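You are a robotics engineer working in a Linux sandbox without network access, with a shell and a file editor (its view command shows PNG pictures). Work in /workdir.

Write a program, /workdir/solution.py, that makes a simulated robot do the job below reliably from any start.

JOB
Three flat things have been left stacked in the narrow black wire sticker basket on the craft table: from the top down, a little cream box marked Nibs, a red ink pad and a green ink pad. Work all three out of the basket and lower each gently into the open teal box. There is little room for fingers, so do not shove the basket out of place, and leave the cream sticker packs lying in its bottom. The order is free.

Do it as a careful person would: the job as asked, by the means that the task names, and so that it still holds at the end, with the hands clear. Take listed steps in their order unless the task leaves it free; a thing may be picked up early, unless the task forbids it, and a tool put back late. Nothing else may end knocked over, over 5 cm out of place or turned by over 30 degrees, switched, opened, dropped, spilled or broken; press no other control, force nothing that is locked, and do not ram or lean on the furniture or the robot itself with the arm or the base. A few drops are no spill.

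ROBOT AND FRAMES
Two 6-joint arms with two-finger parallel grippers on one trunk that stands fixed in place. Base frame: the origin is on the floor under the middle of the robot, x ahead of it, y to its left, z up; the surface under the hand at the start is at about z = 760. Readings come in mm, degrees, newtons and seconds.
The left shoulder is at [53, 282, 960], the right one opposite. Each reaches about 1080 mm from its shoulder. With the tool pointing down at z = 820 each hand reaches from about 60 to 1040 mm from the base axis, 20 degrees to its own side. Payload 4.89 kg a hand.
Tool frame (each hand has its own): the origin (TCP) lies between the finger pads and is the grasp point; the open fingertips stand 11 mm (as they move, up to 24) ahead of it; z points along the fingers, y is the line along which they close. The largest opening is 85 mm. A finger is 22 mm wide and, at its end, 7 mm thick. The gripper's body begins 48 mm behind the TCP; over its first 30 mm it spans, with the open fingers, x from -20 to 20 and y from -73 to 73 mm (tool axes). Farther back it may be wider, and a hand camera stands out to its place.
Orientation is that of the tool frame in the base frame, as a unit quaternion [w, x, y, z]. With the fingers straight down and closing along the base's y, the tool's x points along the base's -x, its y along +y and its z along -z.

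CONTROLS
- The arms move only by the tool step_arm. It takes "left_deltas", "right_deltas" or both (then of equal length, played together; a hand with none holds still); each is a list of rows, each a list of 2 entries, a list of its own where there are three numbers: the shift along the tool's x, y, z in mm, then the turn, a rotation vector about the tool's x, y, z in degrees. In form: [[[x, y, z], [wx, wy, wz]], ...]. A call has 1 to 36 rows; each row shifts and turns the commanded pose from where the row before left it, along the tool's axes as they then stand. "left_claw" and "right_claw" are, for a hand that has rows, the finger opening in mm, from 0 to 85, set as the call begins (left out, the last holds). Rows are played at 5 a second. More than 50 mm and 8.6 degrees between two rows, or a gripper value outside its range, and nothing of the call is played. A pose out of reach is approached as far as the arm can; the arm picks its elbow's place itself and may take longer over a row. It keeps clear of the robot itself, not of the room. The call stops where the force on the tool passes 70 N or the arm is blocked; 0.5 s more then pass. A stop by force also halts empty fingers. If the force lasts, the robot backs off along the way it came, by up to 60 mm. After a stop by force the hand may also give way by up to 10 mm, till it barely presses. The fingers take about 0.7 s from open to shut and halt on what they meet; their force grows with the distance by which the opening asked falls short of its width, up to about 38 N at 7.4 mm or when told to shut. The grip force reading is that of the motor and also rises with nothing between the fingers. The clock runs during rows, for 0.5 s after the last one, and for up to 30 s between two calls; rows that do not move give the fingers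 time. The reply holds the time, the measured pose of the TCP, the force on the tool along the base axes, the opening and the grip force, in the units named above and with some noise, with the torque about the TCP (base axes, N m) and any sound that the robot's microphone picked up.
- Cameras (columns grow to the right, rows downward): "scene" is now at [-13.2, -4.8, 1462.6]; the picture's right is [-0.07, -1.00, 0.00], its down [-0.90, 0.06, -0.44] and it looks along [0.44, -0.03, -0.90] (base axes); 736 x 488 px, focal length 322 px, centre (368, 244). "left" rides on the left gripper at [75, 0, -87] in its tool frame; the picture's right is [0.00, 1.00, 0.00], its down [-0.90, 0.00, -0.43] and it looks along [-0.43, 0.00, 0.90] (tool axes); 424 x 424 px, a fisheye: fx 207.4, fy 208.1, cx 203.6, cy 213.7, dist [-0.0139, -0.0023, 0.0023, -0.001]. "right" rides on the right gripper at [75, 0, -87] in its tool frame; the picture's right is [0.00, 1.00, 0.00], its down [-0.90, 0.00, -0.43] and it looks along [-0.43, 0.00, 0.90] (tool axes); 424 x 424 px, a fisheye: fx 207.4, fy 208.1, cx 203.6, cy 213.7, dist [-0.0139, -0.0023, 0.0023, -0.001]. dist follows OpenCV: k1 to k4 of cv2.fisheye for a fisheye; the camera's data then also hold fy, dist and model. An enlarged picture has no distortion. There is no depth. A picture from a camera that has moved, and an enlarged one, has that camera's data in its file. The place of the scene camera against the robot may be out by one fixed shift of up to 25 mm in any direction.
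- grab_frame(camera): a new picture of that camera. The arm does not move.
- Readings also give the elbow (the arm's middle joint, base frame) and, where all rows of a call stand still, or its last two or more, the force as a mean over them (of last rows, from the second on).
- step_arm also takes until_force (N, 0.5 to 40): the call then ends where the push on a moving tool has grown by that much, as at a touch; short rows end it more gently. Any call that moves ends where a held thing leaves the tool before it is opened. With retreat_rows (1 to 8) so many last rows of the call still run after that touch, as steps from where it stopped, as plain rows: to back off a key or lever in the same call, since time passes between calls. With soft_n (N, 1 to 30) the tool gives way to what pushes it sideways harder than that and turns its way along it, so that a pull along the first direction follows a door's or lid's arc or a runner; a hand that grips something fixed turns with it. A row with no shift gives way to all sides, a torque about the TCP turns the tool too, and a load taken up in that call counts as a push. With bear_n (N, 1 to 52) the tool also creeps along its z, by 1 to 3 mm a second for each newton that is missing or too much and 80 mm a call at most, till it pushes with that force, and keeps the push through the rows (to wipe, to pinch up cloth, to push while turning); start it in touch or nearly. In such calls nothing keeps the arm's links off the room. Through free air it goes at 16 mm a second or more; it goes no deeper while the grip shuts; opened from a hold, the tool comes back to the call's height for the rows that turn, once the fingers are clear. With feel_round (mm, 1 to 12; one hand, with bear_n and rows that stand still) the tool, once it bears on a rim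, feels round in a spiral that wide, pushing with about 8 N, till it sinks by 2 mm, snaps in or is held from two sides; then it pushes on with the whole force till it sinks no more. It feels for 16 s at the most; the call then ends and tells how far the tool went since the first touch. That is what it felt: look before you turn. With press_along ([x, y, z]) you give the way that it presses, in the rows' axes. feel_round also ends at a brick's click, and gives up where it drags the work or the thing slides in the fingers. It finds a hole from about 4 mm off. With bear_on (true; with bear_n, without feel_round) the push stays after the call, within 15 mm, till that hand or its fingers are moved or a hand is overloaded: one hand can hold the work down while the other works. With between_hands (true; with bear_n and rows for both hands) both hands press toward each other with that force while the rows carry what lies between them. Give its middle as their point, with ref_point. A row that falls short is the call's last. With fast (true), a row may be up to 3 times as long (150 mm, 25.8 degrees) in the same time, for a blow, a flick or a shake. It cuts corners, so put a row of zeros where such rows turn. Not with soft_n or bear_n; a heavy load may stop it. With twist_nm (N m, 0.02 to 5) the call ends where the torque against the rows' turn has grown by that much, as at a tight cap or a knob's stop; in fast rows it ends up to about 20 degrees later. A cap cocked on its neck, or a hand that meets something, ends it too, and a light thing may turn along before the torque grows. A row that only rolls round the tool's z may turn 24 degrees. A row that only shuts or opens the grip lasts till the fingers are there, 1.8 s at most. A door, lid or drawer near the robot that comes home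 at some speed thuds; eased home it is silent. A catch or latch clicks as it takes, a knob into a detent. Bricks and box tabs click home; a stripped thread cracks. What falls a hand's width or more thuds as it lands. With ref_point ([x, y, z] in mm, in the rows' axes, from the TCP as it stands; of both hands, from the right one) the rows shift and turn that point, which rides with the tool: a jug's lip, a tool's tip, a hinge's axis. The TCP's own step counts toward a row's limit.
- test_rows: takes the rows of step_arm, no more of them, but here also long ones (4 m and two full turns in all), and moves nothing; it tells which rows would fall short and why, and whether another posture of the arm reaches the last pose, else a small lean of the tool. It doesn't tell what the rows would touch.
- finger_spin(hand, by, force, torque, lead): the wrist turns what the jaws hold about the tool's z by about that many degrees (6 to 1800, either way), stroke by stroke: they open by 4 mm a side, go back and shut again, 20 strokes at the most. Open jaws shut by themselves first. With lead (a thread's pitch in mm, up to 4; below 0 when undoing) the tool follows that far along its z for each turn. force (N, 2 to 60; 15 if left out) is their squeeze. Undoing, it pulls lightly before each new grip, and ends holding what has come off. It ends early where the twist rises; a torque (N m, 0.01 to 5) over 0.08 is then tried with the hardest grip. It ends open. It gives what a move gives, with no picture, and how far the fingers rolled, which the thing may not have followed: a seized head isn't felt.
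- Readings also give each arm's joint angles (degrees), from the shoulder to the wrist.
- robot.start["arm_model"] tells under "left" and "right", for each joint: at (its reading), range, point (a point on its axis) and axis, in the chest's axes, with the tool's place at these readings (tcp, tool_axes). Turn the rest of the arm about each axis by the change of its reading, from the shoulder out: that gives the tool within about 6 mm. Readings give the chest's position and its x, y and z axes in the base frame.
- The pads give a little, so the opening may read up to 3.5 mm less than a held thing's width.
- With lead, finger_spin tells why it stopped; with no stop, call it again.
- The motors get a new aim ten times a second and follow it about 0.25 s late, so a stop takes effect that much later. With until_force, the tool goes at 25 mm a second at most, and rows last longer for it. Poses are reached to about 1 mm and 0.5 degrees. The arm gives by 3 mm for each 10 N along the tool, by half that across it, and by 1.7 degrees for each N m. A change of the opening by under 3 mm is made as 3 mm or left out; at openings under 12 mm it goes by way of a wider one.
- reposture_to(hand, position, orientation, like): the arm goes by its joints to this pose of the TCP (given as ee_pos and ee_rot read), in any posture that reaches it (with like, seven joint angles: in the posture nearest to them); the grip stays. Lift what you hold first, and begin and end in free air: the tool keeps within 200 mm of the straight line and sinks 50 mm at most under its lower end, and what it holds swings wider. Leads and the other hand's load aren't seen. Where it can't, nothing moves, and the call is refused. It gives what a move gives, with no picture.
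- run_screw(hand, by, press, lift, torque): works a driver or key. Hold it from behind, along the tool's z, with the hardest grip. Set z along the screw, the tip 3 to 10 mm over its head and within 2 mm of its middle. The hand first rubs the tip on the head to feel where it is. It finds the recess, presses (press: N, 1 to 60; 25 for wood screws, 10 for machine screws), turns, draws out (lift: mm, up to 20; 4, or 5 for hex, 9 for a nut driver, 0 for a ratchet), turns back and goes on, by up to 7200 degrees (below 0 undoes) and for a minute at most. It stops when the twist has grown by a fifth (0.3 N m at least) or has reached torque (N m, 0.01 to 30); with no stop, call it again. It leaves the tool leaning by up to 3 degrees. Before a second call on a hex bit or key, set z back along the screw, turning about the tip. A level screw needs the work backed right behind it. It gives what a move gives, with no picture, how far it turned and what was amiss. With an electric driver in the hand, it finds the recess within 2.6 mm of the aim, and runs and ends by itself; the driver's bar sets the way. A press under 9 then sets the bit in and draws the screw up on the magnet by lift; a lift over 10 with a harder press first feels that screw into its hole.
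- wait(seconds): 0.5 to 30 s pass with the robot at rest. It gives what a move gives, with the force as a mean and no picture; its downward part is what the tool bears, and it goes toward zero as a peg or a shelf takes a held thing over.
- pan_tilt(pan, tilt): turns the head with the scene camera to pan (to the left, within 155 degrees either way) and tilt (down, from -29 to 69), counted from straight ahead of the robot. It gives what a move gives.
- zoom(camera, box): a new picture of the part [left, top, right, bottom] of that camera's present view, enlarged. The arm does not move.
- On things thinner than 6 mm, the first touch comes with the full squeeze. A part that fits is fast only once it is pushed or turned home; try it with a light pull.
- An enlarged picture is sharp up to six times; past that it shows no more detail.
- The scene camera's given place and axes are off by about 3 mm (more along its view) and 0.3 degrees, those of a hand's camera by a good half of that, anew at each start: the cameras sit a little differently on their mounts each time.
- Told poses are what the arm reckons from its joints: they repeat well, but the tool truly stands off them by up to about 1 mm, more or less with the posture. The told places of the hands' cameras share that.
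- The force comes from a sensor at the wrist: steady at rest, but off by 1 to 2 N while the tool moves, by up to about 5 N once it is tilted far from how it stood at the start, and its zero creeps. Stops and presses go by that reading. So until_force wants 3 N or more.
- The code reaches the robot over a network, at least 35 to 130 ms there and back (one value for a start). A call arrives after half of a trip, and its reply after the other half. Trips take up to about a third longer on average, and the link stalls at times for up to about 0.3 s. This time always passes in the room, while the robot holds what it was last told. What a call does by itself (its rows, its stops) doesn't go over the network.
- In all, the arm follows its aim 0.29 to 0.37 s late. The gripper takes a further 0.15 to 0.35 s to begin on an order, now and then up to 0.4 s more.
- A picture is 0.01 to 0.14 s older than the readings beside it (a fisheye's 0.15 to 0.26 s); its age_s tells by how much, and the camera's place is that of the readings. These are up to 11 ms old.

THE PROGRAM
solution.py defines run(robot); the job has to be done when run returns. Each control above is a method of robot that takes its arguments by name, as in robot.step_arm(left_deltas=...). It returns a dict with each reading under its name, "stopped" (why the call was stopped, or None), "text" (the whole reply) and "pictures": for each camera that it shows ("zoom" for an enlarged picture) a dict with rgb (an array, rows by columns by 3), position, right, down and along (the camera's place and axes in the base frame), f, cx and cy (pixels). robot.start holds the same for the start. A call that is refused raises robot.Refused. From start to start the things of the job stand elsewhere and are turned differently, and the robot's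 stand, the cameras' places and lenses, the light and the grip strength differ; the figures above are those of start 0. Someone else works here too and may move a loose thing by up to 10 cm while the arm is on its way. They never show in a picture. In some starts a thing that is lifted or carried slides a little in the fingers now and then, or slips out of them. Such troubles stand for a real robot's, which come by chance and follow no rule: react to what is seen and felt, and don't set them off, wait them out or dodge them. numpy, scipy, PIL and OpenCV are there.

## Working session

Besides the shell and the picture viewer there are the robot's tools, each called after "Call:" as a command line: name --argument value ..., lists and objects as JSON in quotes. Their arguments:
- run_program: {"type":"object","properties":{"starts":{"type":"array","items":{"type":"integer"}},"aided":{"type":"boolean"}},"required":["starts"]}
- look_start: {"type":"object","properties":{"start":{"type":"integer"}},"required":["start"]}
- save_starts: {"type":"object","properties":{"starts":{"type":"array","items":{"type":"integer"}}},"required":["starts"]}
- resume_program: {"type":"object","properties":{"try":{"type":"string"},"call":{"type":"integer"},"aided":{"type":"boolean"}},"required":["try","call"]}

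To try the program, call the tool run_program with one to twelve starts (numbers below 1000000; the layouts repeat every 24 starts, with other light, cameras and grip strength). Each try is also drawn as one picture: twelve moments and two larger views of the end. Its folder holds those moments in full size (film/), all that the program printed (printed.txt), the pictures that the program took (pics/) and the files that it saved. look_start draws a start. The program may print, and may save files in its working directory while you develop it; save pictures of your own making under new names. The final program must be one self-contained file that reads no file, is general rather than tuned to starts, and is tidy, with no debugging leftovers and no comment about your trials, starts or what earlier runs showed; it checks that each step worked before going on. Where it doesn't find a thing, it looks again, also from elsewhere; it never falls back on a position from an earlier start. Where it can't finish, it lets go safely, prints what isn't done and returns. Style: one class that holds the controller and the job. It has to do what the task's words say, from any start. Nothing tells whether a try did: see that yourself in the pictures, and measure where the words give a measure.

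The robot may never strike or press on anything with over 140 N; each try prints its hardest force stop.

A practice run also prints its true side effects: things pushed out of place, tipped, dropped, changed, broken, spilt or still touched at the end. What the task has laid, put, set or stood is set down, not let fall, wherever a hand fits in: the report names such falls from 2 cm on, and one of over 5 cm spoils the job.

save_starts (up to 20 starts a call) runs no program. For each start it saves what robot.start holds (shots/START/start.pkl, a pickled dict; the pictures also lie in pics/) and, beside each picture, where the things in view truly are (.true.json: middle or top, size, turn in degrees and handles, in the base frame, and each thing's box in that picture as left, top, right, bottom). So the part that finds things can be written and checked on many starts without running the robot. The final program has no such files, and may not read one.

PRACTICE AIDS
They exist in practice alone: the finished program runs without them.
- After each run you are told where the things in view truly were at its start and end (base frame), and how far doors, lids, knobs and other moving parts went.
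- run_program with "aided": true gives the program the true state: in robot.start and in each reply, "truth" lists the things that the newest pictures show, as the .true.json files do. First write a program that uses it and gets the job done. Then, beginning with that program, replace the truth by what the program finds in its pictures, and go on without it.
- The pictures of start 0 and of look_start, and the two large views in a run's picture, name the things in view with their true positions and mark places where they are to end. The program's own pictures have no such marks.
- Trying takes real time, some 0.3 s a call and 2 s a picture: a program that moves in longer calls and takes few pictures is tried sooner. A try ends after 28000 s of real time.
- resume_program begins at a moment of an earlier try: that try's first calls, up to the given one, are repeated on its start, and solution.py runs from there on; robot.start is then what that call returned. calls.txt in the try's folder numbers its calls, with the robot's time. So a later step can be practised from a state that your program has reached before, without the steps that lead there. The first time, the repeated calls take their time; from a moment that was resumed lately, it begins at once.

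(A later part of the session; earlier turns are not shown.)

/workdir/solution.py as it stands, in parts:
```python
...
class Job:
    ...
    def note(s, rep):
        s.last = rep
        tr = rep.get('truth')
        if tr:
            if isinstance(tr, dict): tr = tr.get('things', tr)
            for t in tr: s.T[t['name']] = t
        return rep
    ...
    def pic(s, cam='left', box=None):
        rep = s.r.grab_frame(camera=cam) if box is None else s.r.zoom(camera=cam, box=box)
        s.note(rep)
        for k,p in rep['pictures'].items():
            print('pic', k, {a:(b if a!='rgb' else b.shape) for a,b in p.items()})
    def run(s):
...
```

Call:
run_program --starts '[0]' --aided true

```text
start 0: the program crashed; ended at 6 s after 5 calls; force stops 0; side effects: none; picture: runs/002_start0/film.png
truly, at the start (base frame, mm): tin of nibs middle [370.0, 180.0, 830.0], turned 90.0 degrees; open gift box middle [449.0, -156.0, 800.0], turned 177.0 degrees; red ink pad middle [370.0, 180.0, 814.0], turned -180.0 degrees; green ink pad middle [370.0, 180.0, 799.0], turned -180.0 degrees; corner rounder lever middle [404.0, -354.0, 1082.0], turned to -0.0 degrees (shut 0.0, open 82.0); sage notebook middle [610.0, 171.0, 864.0], turned 128.0 degrees; sage notebook middle [620.0, 179.0, 864.0], turned 128.0 degrees; sage notebook middle [600.0, 164.0, 864.0], turned 128.0 degrees; corner rounder ram middle [422.0, -400.0, 987.0], slid to -0.0 (shut 0.0, open 70.0); box of push pins middle [510.0, 210.0, 787.0], turned 95.0 degrees; wire easel middle [611.0, 172.0, 825.0], turned 128.0 degrees; thick notebook middle [655.0, 15.0, 877.0], turned 100.0 degrees; corner rounder die middle [422.0, -400.0, 872.0], slid to -0.0 (shut 0.0, open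 34.0); wire basket middle [375.0, 175.0, 795.0], turned 90.0 degrees; sticker pack middle [375.0, 175.0, 785.0], turned 90.0 degrees; memo pad middle [750.0, -340.0, 764.0], turned 86.0 degrees
truly, at the end (base frame, mm): tin of nibs middle [370.0, 180.0, 830.0], turned 90.0 degrees; open gift box middle [449.0, -156.0, 800.0], turned 177.0 degrees; red ink pad middle [370.0, 180.0, 814.0], turned -180.0 degrees; green ink pad middle [370.0, 180.0, 799.0], turned -180.0 degrees; wire basket middle [375.0, 175.0, 795.0], turned 90.0 degrees; sticker pack middle [375.0, 175.0, 785.0], turned 90.0 degrees; sticker pack middle [375.0, 175.0, 771.0], turned 88.0 degrees; sage notebook middle [600.0, 164.0, 864.0], turned 128.0 degrees; sage notebook middle [610.0, 171.0, 864.0], turned 128.0 degrees; box of push pins middle [510.0, 210.0, 787.0], turned 95.0 degrees; sage notebook middle [620.0, 179.0, 864.0], turned 128.0 degrees; corner rounder lever middle [404.0, -354.0, 1082.0], turned to -0.0 degrees (shut 0.0, open 82.0); eyelet setter lever middle [394.0, -584.0, 1068.0], turned to -0.0 degrees (shut 0.0, open 82.0); wire easel middle [611.0, 172.0, 825.0], turned 128.0 degrees; corner rounder ram middle [422.0, -400.0, 987.0], slid to -0.0 (shut 0.0, open 70.0); thick notebook middle [655.0, 15.0, 877.0], turned 100.0 degrees
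truly, parts that move: corner rounder lever turns from 0 (shut) to 82 (open) degrees: -0 at the start, -0 to -0 on the way, -0 at the end; corner rounder ram slides from 0 (shut) to 70 (open) mm: -0 at the start, -0 to -0 on the way, -0 at the end; corner rounder die slides from 0 (shut) to 34 (open) mm: -0 at the start, -0 to -0 on the way, -0 at the end; eyelet setter lever turns from 0 (shut) to 82 (open) degrees: -0 at the start, -0 to -0 on the way, -0 at the end
under die', 'wire basket', 'sticker pack', 'memo pad']
go right [ 642.5 -258.1 1250. ] -> [642.5, -258.0, 1249.4] F [0.1, -0.2, -0.6] o 85.3 0.1 None t 1.7 []
go right [ 650. -450. 1250.] -> [649.9, -449.8, 1250.5] F [-0.3, -0.3, 0.1] o 85.3 0.0 None t 3.5 []
time_s: 3.5
left_ee_pos: [541.4, 261.2, 1099.7]
left_ee_rot: [0.0, 0.0, 1.0, 0.0]
left_wrist_force: [-0.5, 0.3, 0.5]
left_ft_torque: [-0.03, -0.07, 0.02]
left_opening: 85.3
left_grip_force: 0.1
left_joint angles: [2.9, -0.1, 0.0, 96.5, 96.4, 90.0, 3.0]
left_elbow: [59.0, 413.2, 1384.9]
right_ee_pos: [649.9, -449.8, 1250.5]
right_ee_rot: [0.0, 0.0, 1.0, 0.002]
right_wrist_force: [-0.3, -0.3, 0.1]
right_ft_torque: [0.04, -0.05, 0.0]
right_opening: 85.3
right_grip_force: 0.0
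right_joint angles: [-16.1, 14.0, 0.0, 58.2, 72.1, 89.8, -16.1]
right_elbow: [159.9, -442.1, 1372.1]
right joints allow a turn about the tool's z of: [190.0, -160.0]
chest position: [-0.0, 0.1, 960.1]
chest axes: [[1.0, -0.0001, 0.0], [0.0001, 1.0, -0.0001], [0.0, 0.0001, 1.0]]
head pan, tilt: [-3.8, 63.9]
go left [ 390.  180. 1050.] -> [390.3, 179.8, 1050.4] F [0.3, -0.4, 0.2] o 85.3 0.1 None t 5.4 []
pic left {'position': array([ 314.4,  179.2, 1138.2]), 'right': array([-1.2e-03,  1.0e+00,  8.0e-04]), 'down': array([9.016e-01, 7.000e-04, 4.324e-01]), 'along': array([ 0.4324,  0.0012, -0.9016]), 'f': 207.4, 'cx': 203.6, 'cy': 213.7, 'fy': 208.1, 'dist': array([-0.0139, -0.0023,  0.0023, -0.001 ]), 'model': 'fisheye', 'age_s': 0.182, 'rgb': (424, 424, 3)}
pic scene {'position': array([ -13.3,   -4.8, 1462.6]), 'right': array([-0.0663, -0.9978,  0.    ]), 'down': array([-0.8964,  0.0596, -0.4393]), 'along': array([ 0.4383, -0.0291, -0.8984]), 'f': 322.5, 'cx': 368.0, 'cy': 244.0, 'age_s': 0.047, 'rgb': (488, 736, 3)}
Traceback (most recent call last):
  File "solution.py", line 65, in run
    Job(robot).run()
    ~~~~~~~~~~~~~~^^
  File "solution.py", line 50, in run
    s.go([c[0]+40,c[1],930], down(0), claw=85); s.pic(); s.pic('left',[100,20,310,230])
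    ~~~~^^^^^^^^^^^^^^^^^^^^^^^^^^^^^^^^^^^^^^
  File "solution.py", line 21, in go
    p0, R0 = s.pose(h); p = np.array(p, float)
             ~~~~~~^^^
  File "solution.py", line 18, in pose
    q = s.last[h+'_ee_rot']
        ~~~~~~^^^^^^^^^^^^^
KeyError: 'left_ee_rot'
```

```bash
cd /workdir; sed -i "s/        s.last = rep$/        if 'left_ee_rot' in rep: s.last = rep/" solution.py; sed -i "s/print('pic', k, {a:(b if a!='rgb' else b.shape) for a,b in p.items()})/print('pic', k, list(rep), {a:(b if a!='rgb' else b.shape) for a,b in p.items()} if box else '')/" solution.py; ls runs/*; ls runs/*/pics; cat runs/*/calls.txt
```

```text
calls.txt
film
film.png
pics
printed.txt
solution.py
000_left.json
000_left.png
000_right.json
000_right.png
000_scene.json
000_scene.png
005_left.json
005_left.png
006_scene.json
006_scene.png
1 1.7 s step_arm
2 3.5 s step_arm
3 5.4 s step_arm
4 5.5 s grab_frame
5 5.5 s grab_frame
```

Call:
run_program --starts '[0]' --aided true

```text
start 0: the program ran to its end; ended at 76 s after 62 calls; force stops 0; side effects: none; picture: runs/003_start0/film.png
truly, at the start (base frame, mm): tin of nibs middle [370.0, 180.0, 830.0], turned 90.0 degrees; open gift box middle [449.0, -156.0, 800.0], turned 177.0 degrees; red ink pad middle [370.0, 180.0, 814.0], turned -180.0 degrees; green ink pad middle [370.0, 180.0, 799.0], turned -180.0 degrees; corner rounder lever middle [404.0, -354.0, 1082.0], turned to -0.0 degrees (shut 0.0, open 82.0); sage notebook middle [610.0, 171.0, 864.0], turned 128.0 degrees; sage notebook middle [620.0, 179.0, 864.0], turned 128.0 degrees; sage notebook middle [600.0, 164.0, 864.0], turned 128.0 degrees; corner rounder ram middle [422.0, -400.0, 987.0], slid to -0.0 (shut 0.0, open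 70.0); box of push pins middle [510.0, 210.0, 787.0], turned 95.0 degrees; wire easel middle [611.0, 172.0, 825.0], turned 128.0 degrees; thick notebook middle [655.0, 15.0, 877.0], turned 100.0 degrees; corner rounder die middle [422.0, -400.0, 872.0], slid to -0.0 (shut 0.0, open 34.0); wire basket middle [375.0, 175.0, 795.0], turned 90.0 degrees; sticker pack middle [375.0, 175.0, 785.0], turned 90.0 degrees; memo pad middle [750.0, -340.0, 764.0], turned 86.0 degrees
truly, at the end (base frame, mm): tin of nibs middle [418.0, -29.0, 768.0], turned 88.0 degrees; open gift box middle [450.0, -156.0, 800.0], turned 177.0 degrees; red ink pad middle [450.0, -156.0, 771.0], turned 177.0 degrees; green ink pad middle [449.0, -156.0, 786.0], turned 177.0 degrees; corner rounder ram middle [422.0, -400.0, 987.0], slid to -0.0 (shut 0.0, open 70.0); corner rounder die middle [422.0, -400.0, 872.0], slid to -0.0 (shut 0.0, open 34.0); corner rounder lever middle [404.0, -354.0, 1082.0], turned to -0.0 degrees (shut 0.0, open 82.0); corner rounder middle [419.0, -400.0, 869.0], turned 90.0 degrees; thick notebook middle [655.0, 15.0, 877.0], turned 100.0 degrees; eyelet setter lever middle [394.0, -584.0, 1068.0], turned to -0.0 degrees (shut 0.0, open 82.0); sage notebook middle [600.0, 164.0, 864.0], turned 128.0 degrees; wire basket middle [375.0, 175.0, 795.0], turned 90.0 degrees; sticker pack middle [375.0, 175.0, 785.0], turned 90.0 degrees; sage notebook middle [610.0, 171.0, 864.0], turned 128.0 degrees; sticker pack middle [375.0, 175.0, 771.0], turned 88.0 degrees; sage notebook middle [620.0, 179.0, 864.0], turned 128.0 degrees
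truly, parts that move: corner rounder lever turns from 0 (shut) to 82 (open) degrees: -0 at the start, -0 to -0 on the way, -0 at the end; corner rounder ram slides from 0 (shut) to 70 (open) mm: -0 at the start, -0 to -0 on the way, -0 at the end; corner rounder die slides from 0 (shut) to 34 (open) mm: -0 at the start, -0 to -0 on the way, -0 at the end; eyelet setter lever turns from 0 (shut) to 82 (open) degrees: -0 at the start, -0 to -0 on the way, -0 at the end
70. 180. 812.] -> [370.2, 179.7, 811.9] F [-1.3, 0.2, 0.3] o 82.0 0.1 None t 59.5 []
pic left ['stopped', 'text', 'taken', 'truth', 'pictures'] 
pic scene ['stopped', 'text', 'taken', 'truth', 'pictures'] 
claw 0 [370.3, 179.7, 812.2] F [-0.6, -0.2, 0.2] [0.04, -0.12, 0.01] o 72.0 37.6 None
go left [370. 180. 890.] -> [370.3, 180.8, 890.1] F [-0.1, -0.3, -1.1] o 72.0 37.8 None t 63.4 []
pic left ['stopped', 'text', 'taken', 'truth', 'pictures'] 
go left [ 450. -156.  890.] -> [450.3, -156.4, 889.4] F [-0.4, -0.2, -0.7] o 72.0 37.7 None t 66.9 []
pic left ['stopped', 'text', 'taken', 'truth', 'pictures'] 
go left [ 450. -156.  770.] -> [449.6, -155.8, 799.6] F [0.3, -0.4, 0.7] o 72.0 38.0 stopped in row 10 (left hand): the force on the tool changed by as much as was asked; the commanded pose now lies on the row's line, as far along as the tool got t 71.8 []
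time_s: 71.8
left_ee_pos: [449.6, -155.8, 799.6]
left_ee_rot: [-0.003, 0.024, 1.0, 0.0]
left_wrist_force: [0.3, -0.4, 0.7]
left_ft_torque: [0.08, -0.02, 0.01]
left_opening: 72.0
left_grip_force: 38.0
left_joint angles: [44.7, 40.3, 0.0, 87.9, 127.9, 89.8, 42.0]
left_elbow: [249.9, 222.0, 1284.0]
right_ee_pos: [649.5, -450.0, 1250.5]
right_ee_rot: [0.0, 0.0, 1.0, 0.0]
right_wrist_force: [0.0, -0.3, 0.6]
right_ft_torque: [0.03, 0.0, 0.0]
right_opening: 85.3
right_grip_force: 0.0
right_joint angles: [-16.1, 13.9, 0.0, 58.3, 72.1, 90.0, -16.1]
right_elbow: [160.0, -441.0, 1373.1]
left joints allow a turn about the tool's z of: [210.0, -130.0]
chest position: [-0.0, -0.0, 960.1]
chest axes: [[1.0, 0.0, 0.0], [0.0, 1.0, 0.0], [0.0, 0.0, 1.0]]
head pan, tilt: [-3.8, 63.9]
stopped in row 10 (left hand): the force on the tool changed by as much as was asked; the commanded pose now lies on the row's line, as far along as the tool got
pic left ['stopped', 'text', 'taken', 'truth', 'pictures'] 
pic scene ['stopped', 'text', 'taken', 'truth', 'pictures'] 
claw 80 [449.6, -155.7, 799.6] F [0.0, -0.5, 0.5] [0.08, -0.03, 0.02] o 79.9 0.1 None
go left [ 450. -156.  930.] -> [450.0, -156.1, 929.6] F [0.1, -0.3, -0.5] o 79.9 0.1 None t 75.6 []
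pic left ['stopped', 'text', 'taken', 'truth', 'pictures'] 
{'green ink pad': {'name': 'green ink pad', 'centre': [449.0, -156.0, 786.0], 'size': [100.0, 72.0, 15.0], 'yaw': 177.0, 'tilt': 0, 'foot_top_z': [779.0, 794.0]}, 'open gift box': {'name': 'open gift box', 'centre': [450.0, -156.0, 800.0], 'size': [170.0, 170.0, 80.0], 'yaw': 177.0, 'tilt': 0, 'foot_top_z': [760.0, 840.0]}}
```

```bash
cd /workdir; grep -v '^pic left \[\|^pic scene\|^right\|^chest\|^head\|elbow' runs/003_start0/printed.txt | cut -c1-330 | sed -n 10,52p; ls runs/003_start0/pics | grep png | tr '\n' ' '
```

```text
left_grip_force: 0.1
left_joint angles: [2.9, -0.1, 0.0, 96.4, 96.4, 90.0, 3.0]
go left [ 390.  180. 1050.] -> [390.2, 179.8, 1050.1] F [0.4, -0.4, 0.2] o 85.3 0.1 None t 5.4 []
go left [410. 180. 930.] -> [409.4, 179.5, 930.0] F [-0.2, -0.2, 0.3] o 85.3 0.0 None t 7.0 []
pic zoom ['stopped', 'text', '1.15 times; it has an f, cx and cy of its own', 'truth', 'pictures'] {'position': array([ 333.7,  178.9, 1017.7]), 'right': array([-1.1e-03,  1.0e+00,  6.0e-04]), 'down': array([9.028e-01, 8.000e-04, 4.299e-01]), 'along': array([ 0.4299,  0.0011, -0.9028]), 'f': 237.9, 'cx': 207.8, 'cy': 397.4, 'age
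go left [370. 180. 880.] -> [369.7, 179.7, 880.2] F [0.0, -0.5, 0.4] o 82.5 0.1 None t 8.8 []
go left [370. 180. 842.] -> [370.5, 180.3, 841.9] F [-0.5, -0.4, -0.1] o 82.5 0.0 None t 11.1 []
claw 0 [370.6, 180.2, 842.3] F [-0.2, -0.1, 0.3] [0.0, -0.06, 0.02] o 70.0 37.7 None
go left [370. 180. 890.] -> [369.8, 180.3, 889.9] F [0.1, 0.3, -0.6] o 70.0 37.5 None t 14.5 []
go left [ 449. -156.  890.] -> [430.3, -79.0, 889.3] F [0.0, 0.2, 0.2] o 58.8 0.2 stopped in row 11 (left hand): the held thing left the tool; the commanded pose is now the measured one t 17.4 []
go left [ 449. -156.  770.] -> [447.1, -144.9, 788.3] F [-0.5, -0.7, 0.7] o 0.0 29.4 stopped in row 14 (left hand): the force on the tool changed by as much as was asked; the commanded pose now lies on the row's line, as far along as the tool got t 23.4 []
time_s: 23.4
left_ee_pos: [447.1, -144.9, 788.3]
left_ee_rot: [-0.001, 0.024, 1.0, 0.001]
left_wrist_force: [-0.5, -0.7, 0.7]
left_ft_torque: [0.07, -0.12, 0.03]
left_opening: 0.0
left_grip_force: 29.4
left_joint angles: [44.3, 40.1, 0.0, 90.3, 130.3, 90.0, 41.6]
left joints allow a turn about the tool's z of: [210.0, -130.0]
stopped in row 14 (left hand): the force on the tool changed by as much as was asked; the commanded pose now lies on the row's line, as far along as the tool got
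claw 80 [447.2, -145.0, 787.7] F [-0.2, -0.1, 0.1] [0.02, -0.04, 0.02] o 79.9 0.1 None
go left [ 449. -156.  930.] -> [448.5, -155.2, 930.5] F [-0.6, -0.7, 0.2] o 79.9 0.1 None t 28.2 []
{'tin of nibs': {'name': 'tin of nibs', 'centre': [418.0, -29.0, 768.0], 'size': [70.0, 50.0, 16.0], 'yaw': 88.0, 'tilt': 0, 'foot_top_z': [760.0, 776.0]}, 'open gift box': {'name': 'open gift box', 'centre': [450.0, -156.0, 800.0], 'size': [170.0, 170.0, 80.0], 'yaw': 177.0, 'tilt': 0, 'foot_top_z': [760.0, 840.0]}}
go left [410. 180. 930.] -> [409.2, 179.7, 929.3] F [-0.9, -0.6, -0.1] o 84.8 0.0 None t 31.0 []
pic zoom ['stopped', 'text', '1.15 times; it has an f, cx and cy of its own', 'truth', 'pictures'] {'position': array([ 333.9,  179. , 1017.1]), 'right': array([0.0049, 1.    , 0.0019]), 'down': array([ 0.9036, -0.0052,  0.4284]), 'along': array([ 4.284e-01, -4.000e-04, -9.036e-01]), 'f': 237.9, 'cx': 207.8, 'cy': 397.4, 'age_s'
go left [370. 180. 880.] -> [370.0, 179.9, 879.9] F [-0.2, -0.7, 0.4] o 82.0 0.1 None t 32.2 []
go left [370. 180. 827.] -> [370.6, 179.8, 827.5] F [0.2, -0.3, 0.4] o 82.0 0.0 None t 35.0 []
claw 0 [370.4, 179.8, 827.6] F [-0.1, -0.6, 0.4] [0.08, -0.02, 0.03] o 72.0 37.4 None
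go left [370. 180. 890.] -> [370.0, 180.0, 889.8] F [0.0, -0.6, -0.8] o 72.0 37.0 None t 39.2 []
go left [ 450. -156.  890.] -> [450.2, -156.2, 888.8] F [-0.7, 0.2, -0.1] o 72.0 37.8 None t 42.7 []
go left [ 450. -156.  770.] -> [450.8, -156.2, 784.8] F [-0.6, -0.2, 0.7] o 72.0 37.3 stopped in row 12 (left hand): the force on the tool changed by as much as was asked; the commanded pose now lies on the row's line, as far along as the tool got t 48.0 []
time_s: 48.0
left_ee_pos: [450.8, -156.2, 784.8]
left_ee_rot: [0.0, 0.027, 1.0, 0.002]
left_wrist_force: [-0.6, -0.2, 0.7]
left_ft_torque: [0.07, -0.11, 0.03]
left_opening: 72.0
left_grip_force: 37.3
left_joint angles: [44.8, 41.6, 0.0, 88.1, 129.6, 90.1, 41.6]
left joints allow a turn about the tool's z of: [210.0, -130.0]
stopped in row 12 (left hand): the force on the tool changed by as much as was asked; the commanded pose now lies on the row's line, as far along as the tool got
claw 80 [450.7, -156.2, 784.8] F [-0.6, -0.5, 0.8] [0.07, -0.11, 0.02] o 79.9 0.1 None
000_left.png 000_right.png 000_scene.png 005_left.png 006_scene.png 008_left.png 009_zoom.png 011_left.png 014_left.png 015_scene.png 018_left.png 021_left.png 024_left.png 025_scene.png 028_left.png 031_left.png 032_zoom.png 034_left.png 036_left.png 037_scene.png 040_left.png 043_left.png 046_left.png 047_scene.png 050_left.png 053_left.png 054_zoom.png 056_left.png 058_left.png 059_scene.png 062_left.png 065_left.png 067_left.png 068_scene.png 071_left.png 
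```

View /workdir/runs/003_start0/film.png

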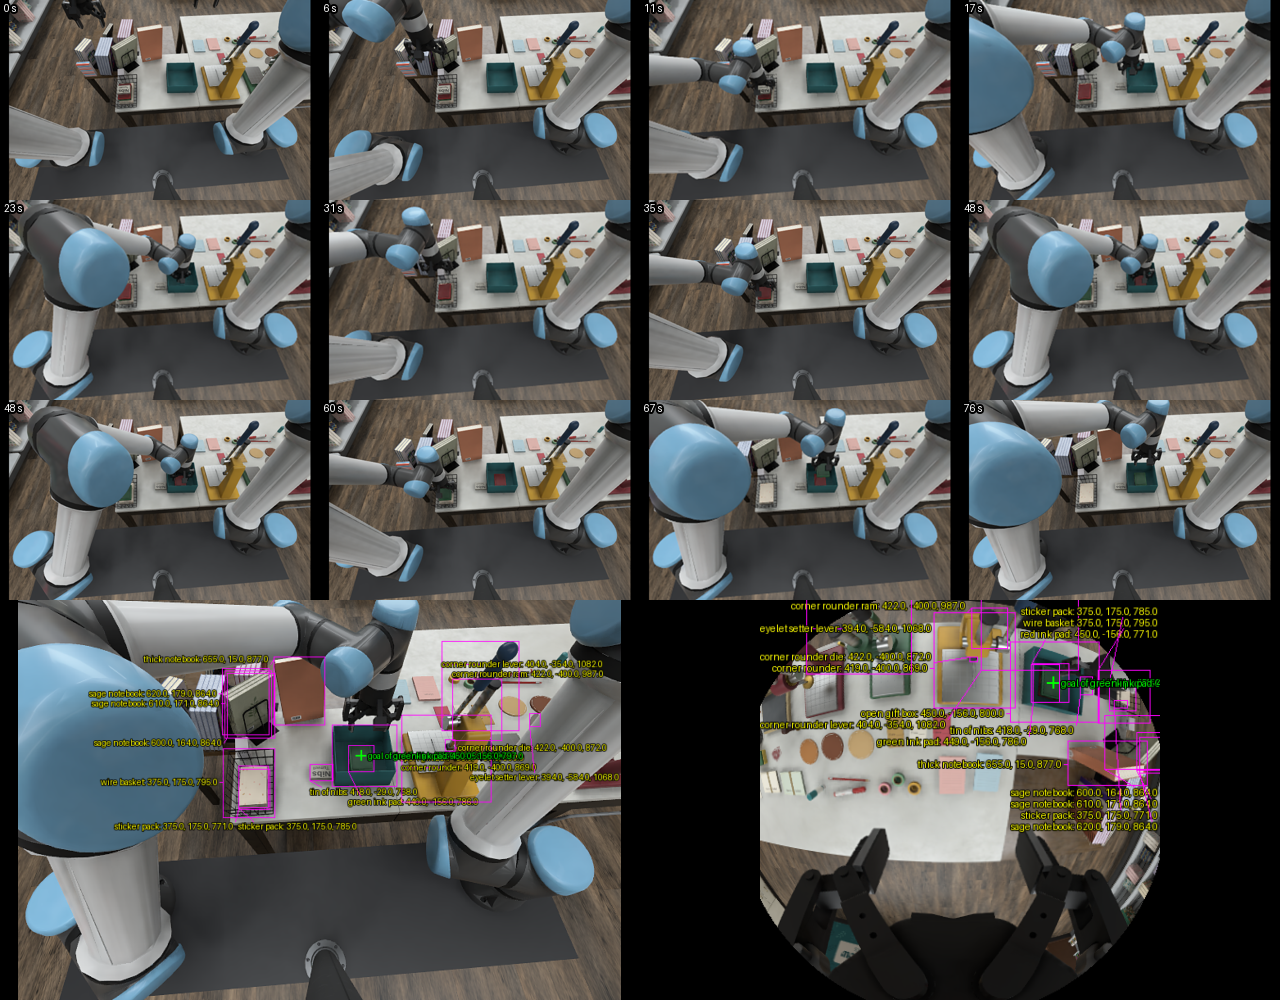

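```bash
cd /workdir; cat > mont.py <<'EOF'
import sys
from PIL import Image, ImageDraw
def mont(files, out, cols=4, size=424):
    ims=[Image.open(f).convert('RGB') for f in files]
    w=size; h=int(size*ims[0].height/ims[0].width)
    W=Image.new('RGB',(w*cols,h*((len(ims)+cols-1)//cols)))
    for i,(im,f) in enumerate(zip(ims,files)):
        s=min(w/im.width,h/im.height); im=im.resize((int(im.width*s),int(im.height*s)),Image.LANCZOS)
        ImageDraw.Draw(im).text((2,2),f.split('/')[-1][:-4],fill=(255,255,0))
        W.paste(im,(w*(i%cols),h*(i//cols)))
    W.save(out)
if __name__=='__main__':
    mont(sys.argv[4:],sys.argv[1],int(sys.argv[2]),int(sys.argv[3]))
EOF
P=runs/003_start0/pics; python3 mont.py m.png 4 424 $P/{005_left,008_left,009_zoom,011_left,018_left,031_left,034_left,040_left,043_left,046_left,050_left,053_left,058_left,065_left,067_left,071_left}.png; cat $P/009_zoom.json; python3 -c "
from PIL import Image; print(Image.open('$P/009_zoom.png').size)"
```

```text
{"position": [333.7, 178.9, 1017.7], "right": [-0.0011, 1.0, 0.0006], "down": [0.9028, 0.0008, 0.4299], "along": [0.4299, 0.0011, -0.9028], "f": 237.9, "cx": 207.8, "cy": 397.4, "age_s": 0.19}(424, 424)
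```

View /workdir/m.png

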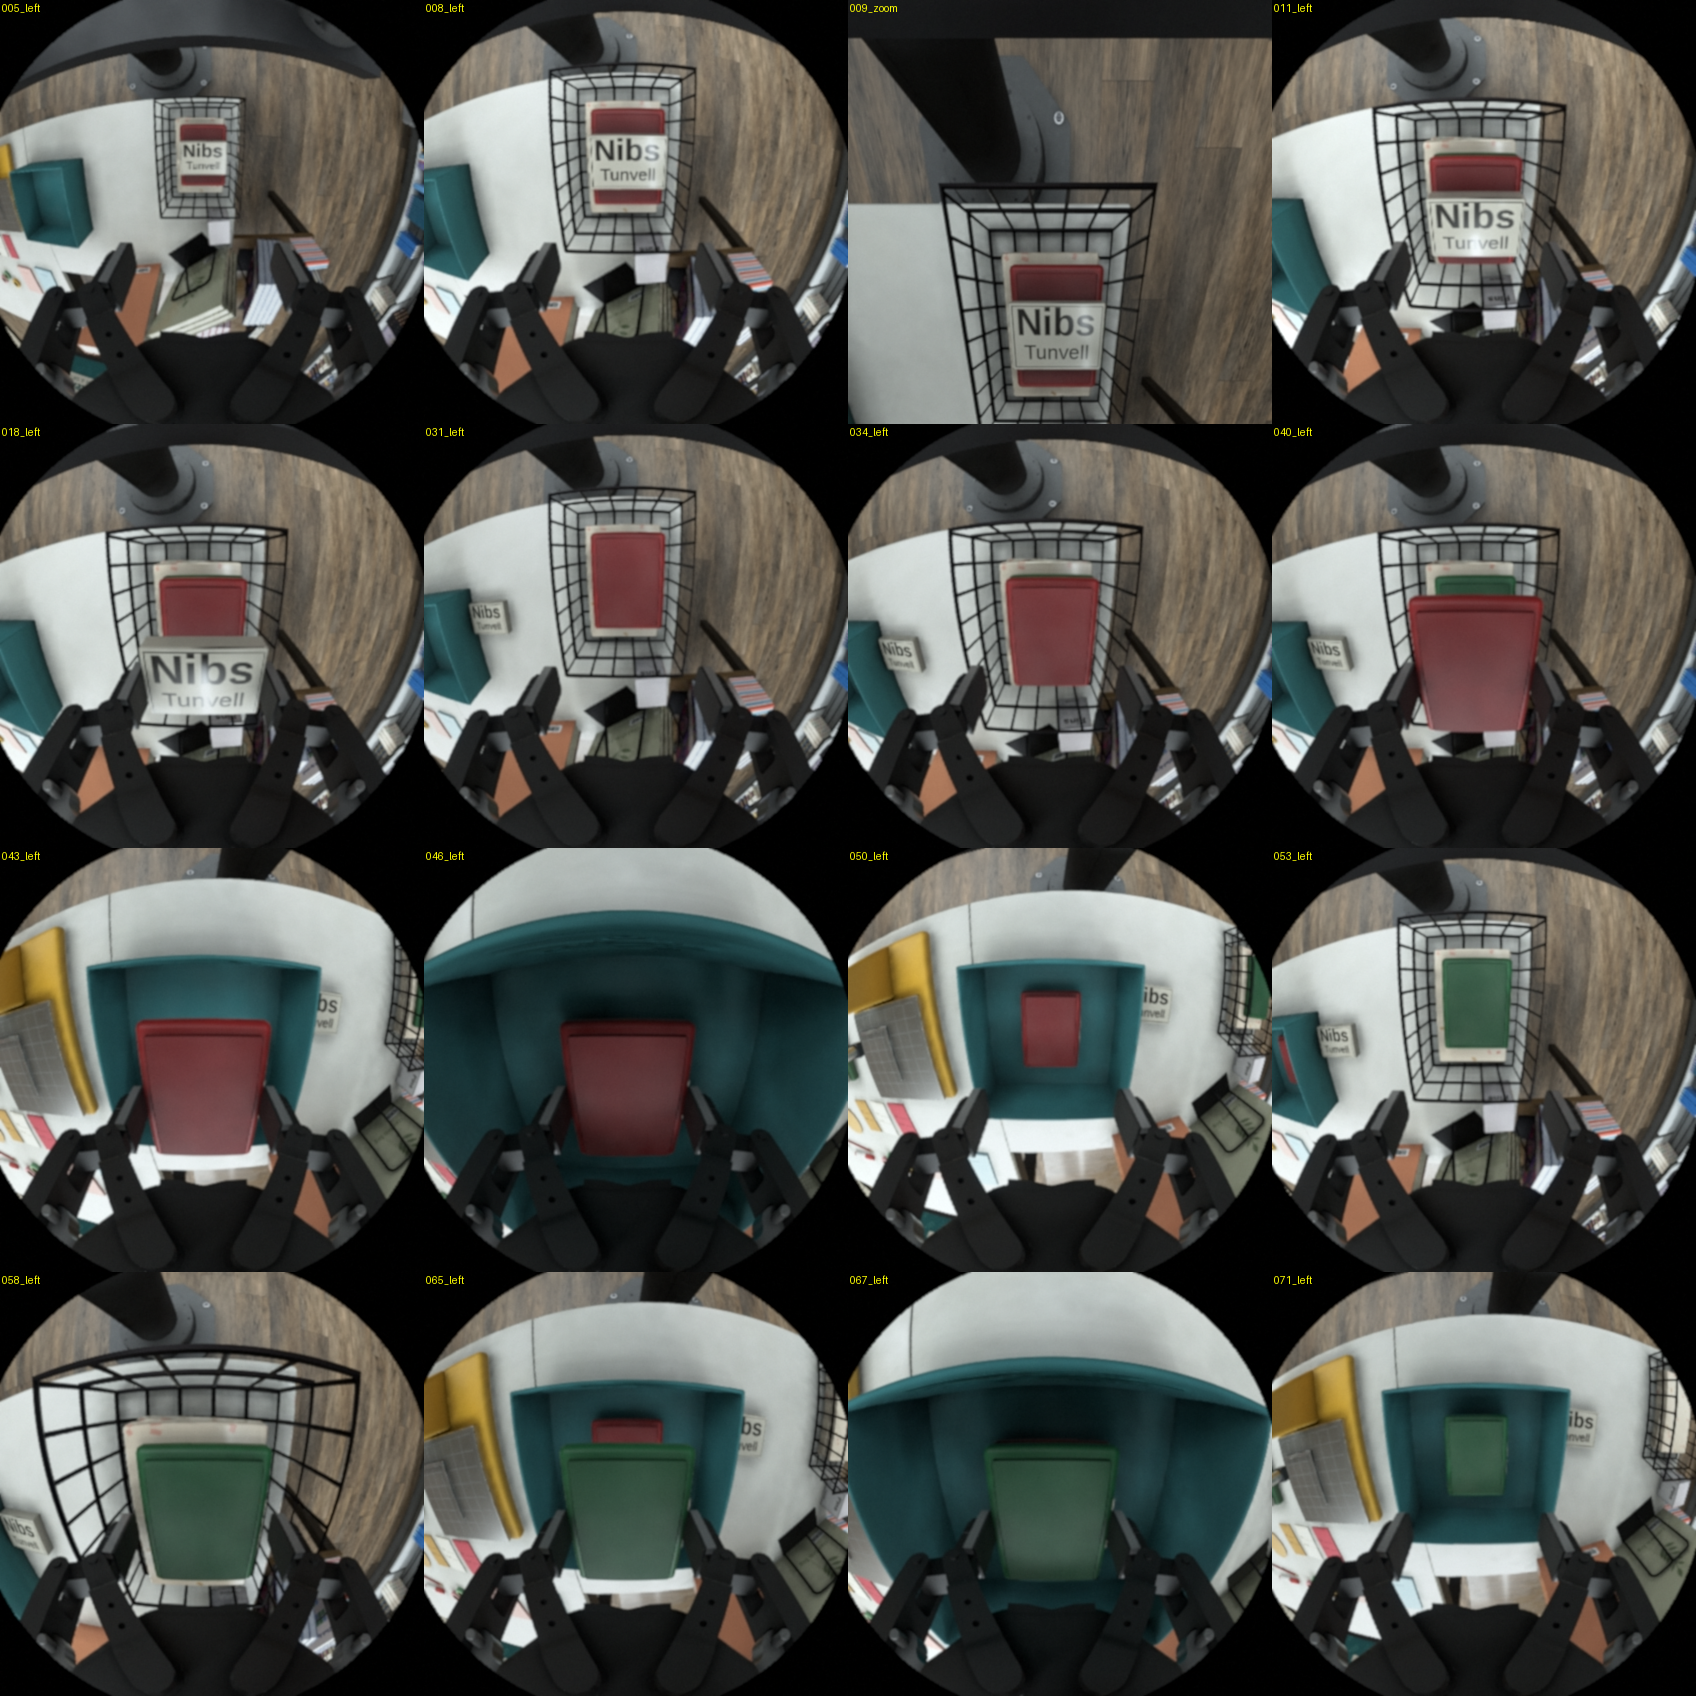

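```bash
cd /workdir; cat > solution.py <<'EOF'
import numpy as np, pickle
from scipy.spatial.transform import Rotation as Rot
NAMES=['tin of nibs','red ink pad','green ink pad','open gift box','wire basket']
def down(yaw):
    return Rot.from_euler('z', yaw, degrees=True).as_matrix() @ np.diag([-1.,1,-1])

class Job:
    def __init__(s, robot):
        s.r = robot; s.last = robot.start; s.T = {}; s.note(robot.start); s.log=[]; s.lines=[]
    def say(s,*a): s.lines.append(' '.join(str(x) for x in a))
    def note(s, rep):
        if 'left_ee_rot' in rep: s.last = rep
        tr = rep.get('truth')
        if tr:
            if isinstance(tr, dict): tr = tr.get('things', tr)
            for t in tr: s.T[t['name']] = t
        return rep
    def pose(s, h='left'):
        q = s.last[h+'_ee_rot']
        return np.array(s.last[h+'_ee_pos'], float), Rot.from_quat([q[1],q[2],q[3],q[0]]).as_matrix()
    def go(s, p, R, h='left', step=35, claw=None, **kw):
        p0, R0 = s.pose(h); p = np.array(p, float)
        rv = Rot.from_matrix(R0.T @ R).as_rotvec()
        n = int(max(1, np.ceil(np.linalg.norm(p-p0)/step), np.ceil(np.degrees(np.linalg.norm(rv))/7)))
        rows=[]; Rc=R0
        for i in range(n):
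            rows.append([(Rc.T@(p-p0)/n).tolist(), np.degrees(rv/n).tolist()])
            Rc = Rc @ Rot.from_rotvec(rv/n).as_matrix()
        a = {h+'_deltas': rows}
        if claw is not None: a[h+'_claw']=claw
        rep = s.note(s.r.step_arm(**a, **kw))
        s.say('go', h, np.round(p,1), '->', rep[h+'_ee_pos'], 'F', rep[h+'_wrist_force'], 'o', rep[h+'_opening'], (rep['stopped'] or '')[:70], 't', rep['time_s'], [l for l in rep['text'].split('\n') if 'sound' in l or 'hear' in l or 'micro' in l])
        return rep
    def claw(s, w):
        rep = s.note(s.r.step_arm(left_deltas=[[[0,0,0],[0,0,0]]]*3, left_claw=w))
        s.say('claw', w, rep['left_ee_pos'], 'F', rep['left_wrist_force'], rep['left_ft_torque'], 'o', rep['left_opening'], rep['left_grip_force'], rep['stopped'])
    def pic(s, tag, cam='left'):
        rep = s.note(s.r.grab_frame(camera=cam))
        s.log.append(dict(tag=tag,pic=rep['pictures'][cam],T=dict(s.T),seen=[t['name'] for t in rep['truth']] if isinstance(rep['truth'],list) else rep['truth'],pose=s.pose(),opening=s.last['left_opening']))
        s.say('   pic',tag,[(n[:3],s.T[n]['centre'],s.T[n]['yaw'],s.T[n]['tilt']) for n in NAMES if n in s.T])
    def run(s):
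        p,R = s.pose('right')
        s.go([p[0],p[1],1250], R, 'right'); s.go([650,-450,1250], R, 'right')
        c = np.array(s.T['tin of nibs']['centre']); b=np.array(s.T['open gift box']['centre'])
        s.go([c[0]+70,(c[1]+b[1])/2,1050], down(0)); s.pic('survey')
        for i,(name,w) in enumerate([('tin of nibs',70),('red ink pad',72),('green ink pad',72)]):
            t = s.T[name]; c=np.array(t['centre'])
            s.go([c[0]+50,c[1]-40,930], down(0), claw=85); s.pic('lookA%d'%i)
            t = s.T[name]; c=np.array(t['centre']); y=(t['yaw']+45)%90-45
            s.go([c[0],c[1],875], down(y), claw=82); s.pic('lookB%d'%i)
            t = s.T[name]; c=np.array(t['centre']); y=(t['yaw']+45)%90-45
            z = t['foot_top_z'][0]+4+16
            s.go([c[0],c[1],z], down(y), until_force=6, step=10)
            s.claw(0)
            s.go([c[0],c[1],882], down(y), step=15)
            if s.last['left_opening']>65:
                s.pic('lift%d'%i)
                b = s.T['open gift box']; bc=np.array(b['centre']); yaw=(b['yaw']+45)%90-45
                s.go([bc[0],bc[1],882], down(yaw), step=25)
            if s.last['left_opening']>65:
                s.pic('over%d'%i)
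                b = s.T['open gift box']; bc2=np.array(b['centre']); yaw=(b['yaw']+45)%90-45
                if np.linalg.norm(bc-bc2)>3: bc=bc2; s.go([bc[0],bc[1],882], down(yaw), step=25); s.pic('over%d'%i)
                s.go([bc[0],bc[1],770], down(yaw), step=10, until_force=4)
                s.claw(80)
                s.go([bc[0],bc[1],930], down(yaw), step=20); s.pic('placed%d'%i)
            else:
                p,R=s.pose(); s.go([p[0]+50,p[1],950],R,claw=85); s.pic('lost%d'%i)
                print('LOST',name,s.T[name]['centre'],s.T[name]['yaw'],s.T[name]['tilt'],'at',p)
        pickle.dump(s.log,open('log.pkl','wb')); open('lines.txt','w').write('\n'.join(s.lines))
def run(robot):
    Job(robot).run()
EOF
```

```text
(no output)
```

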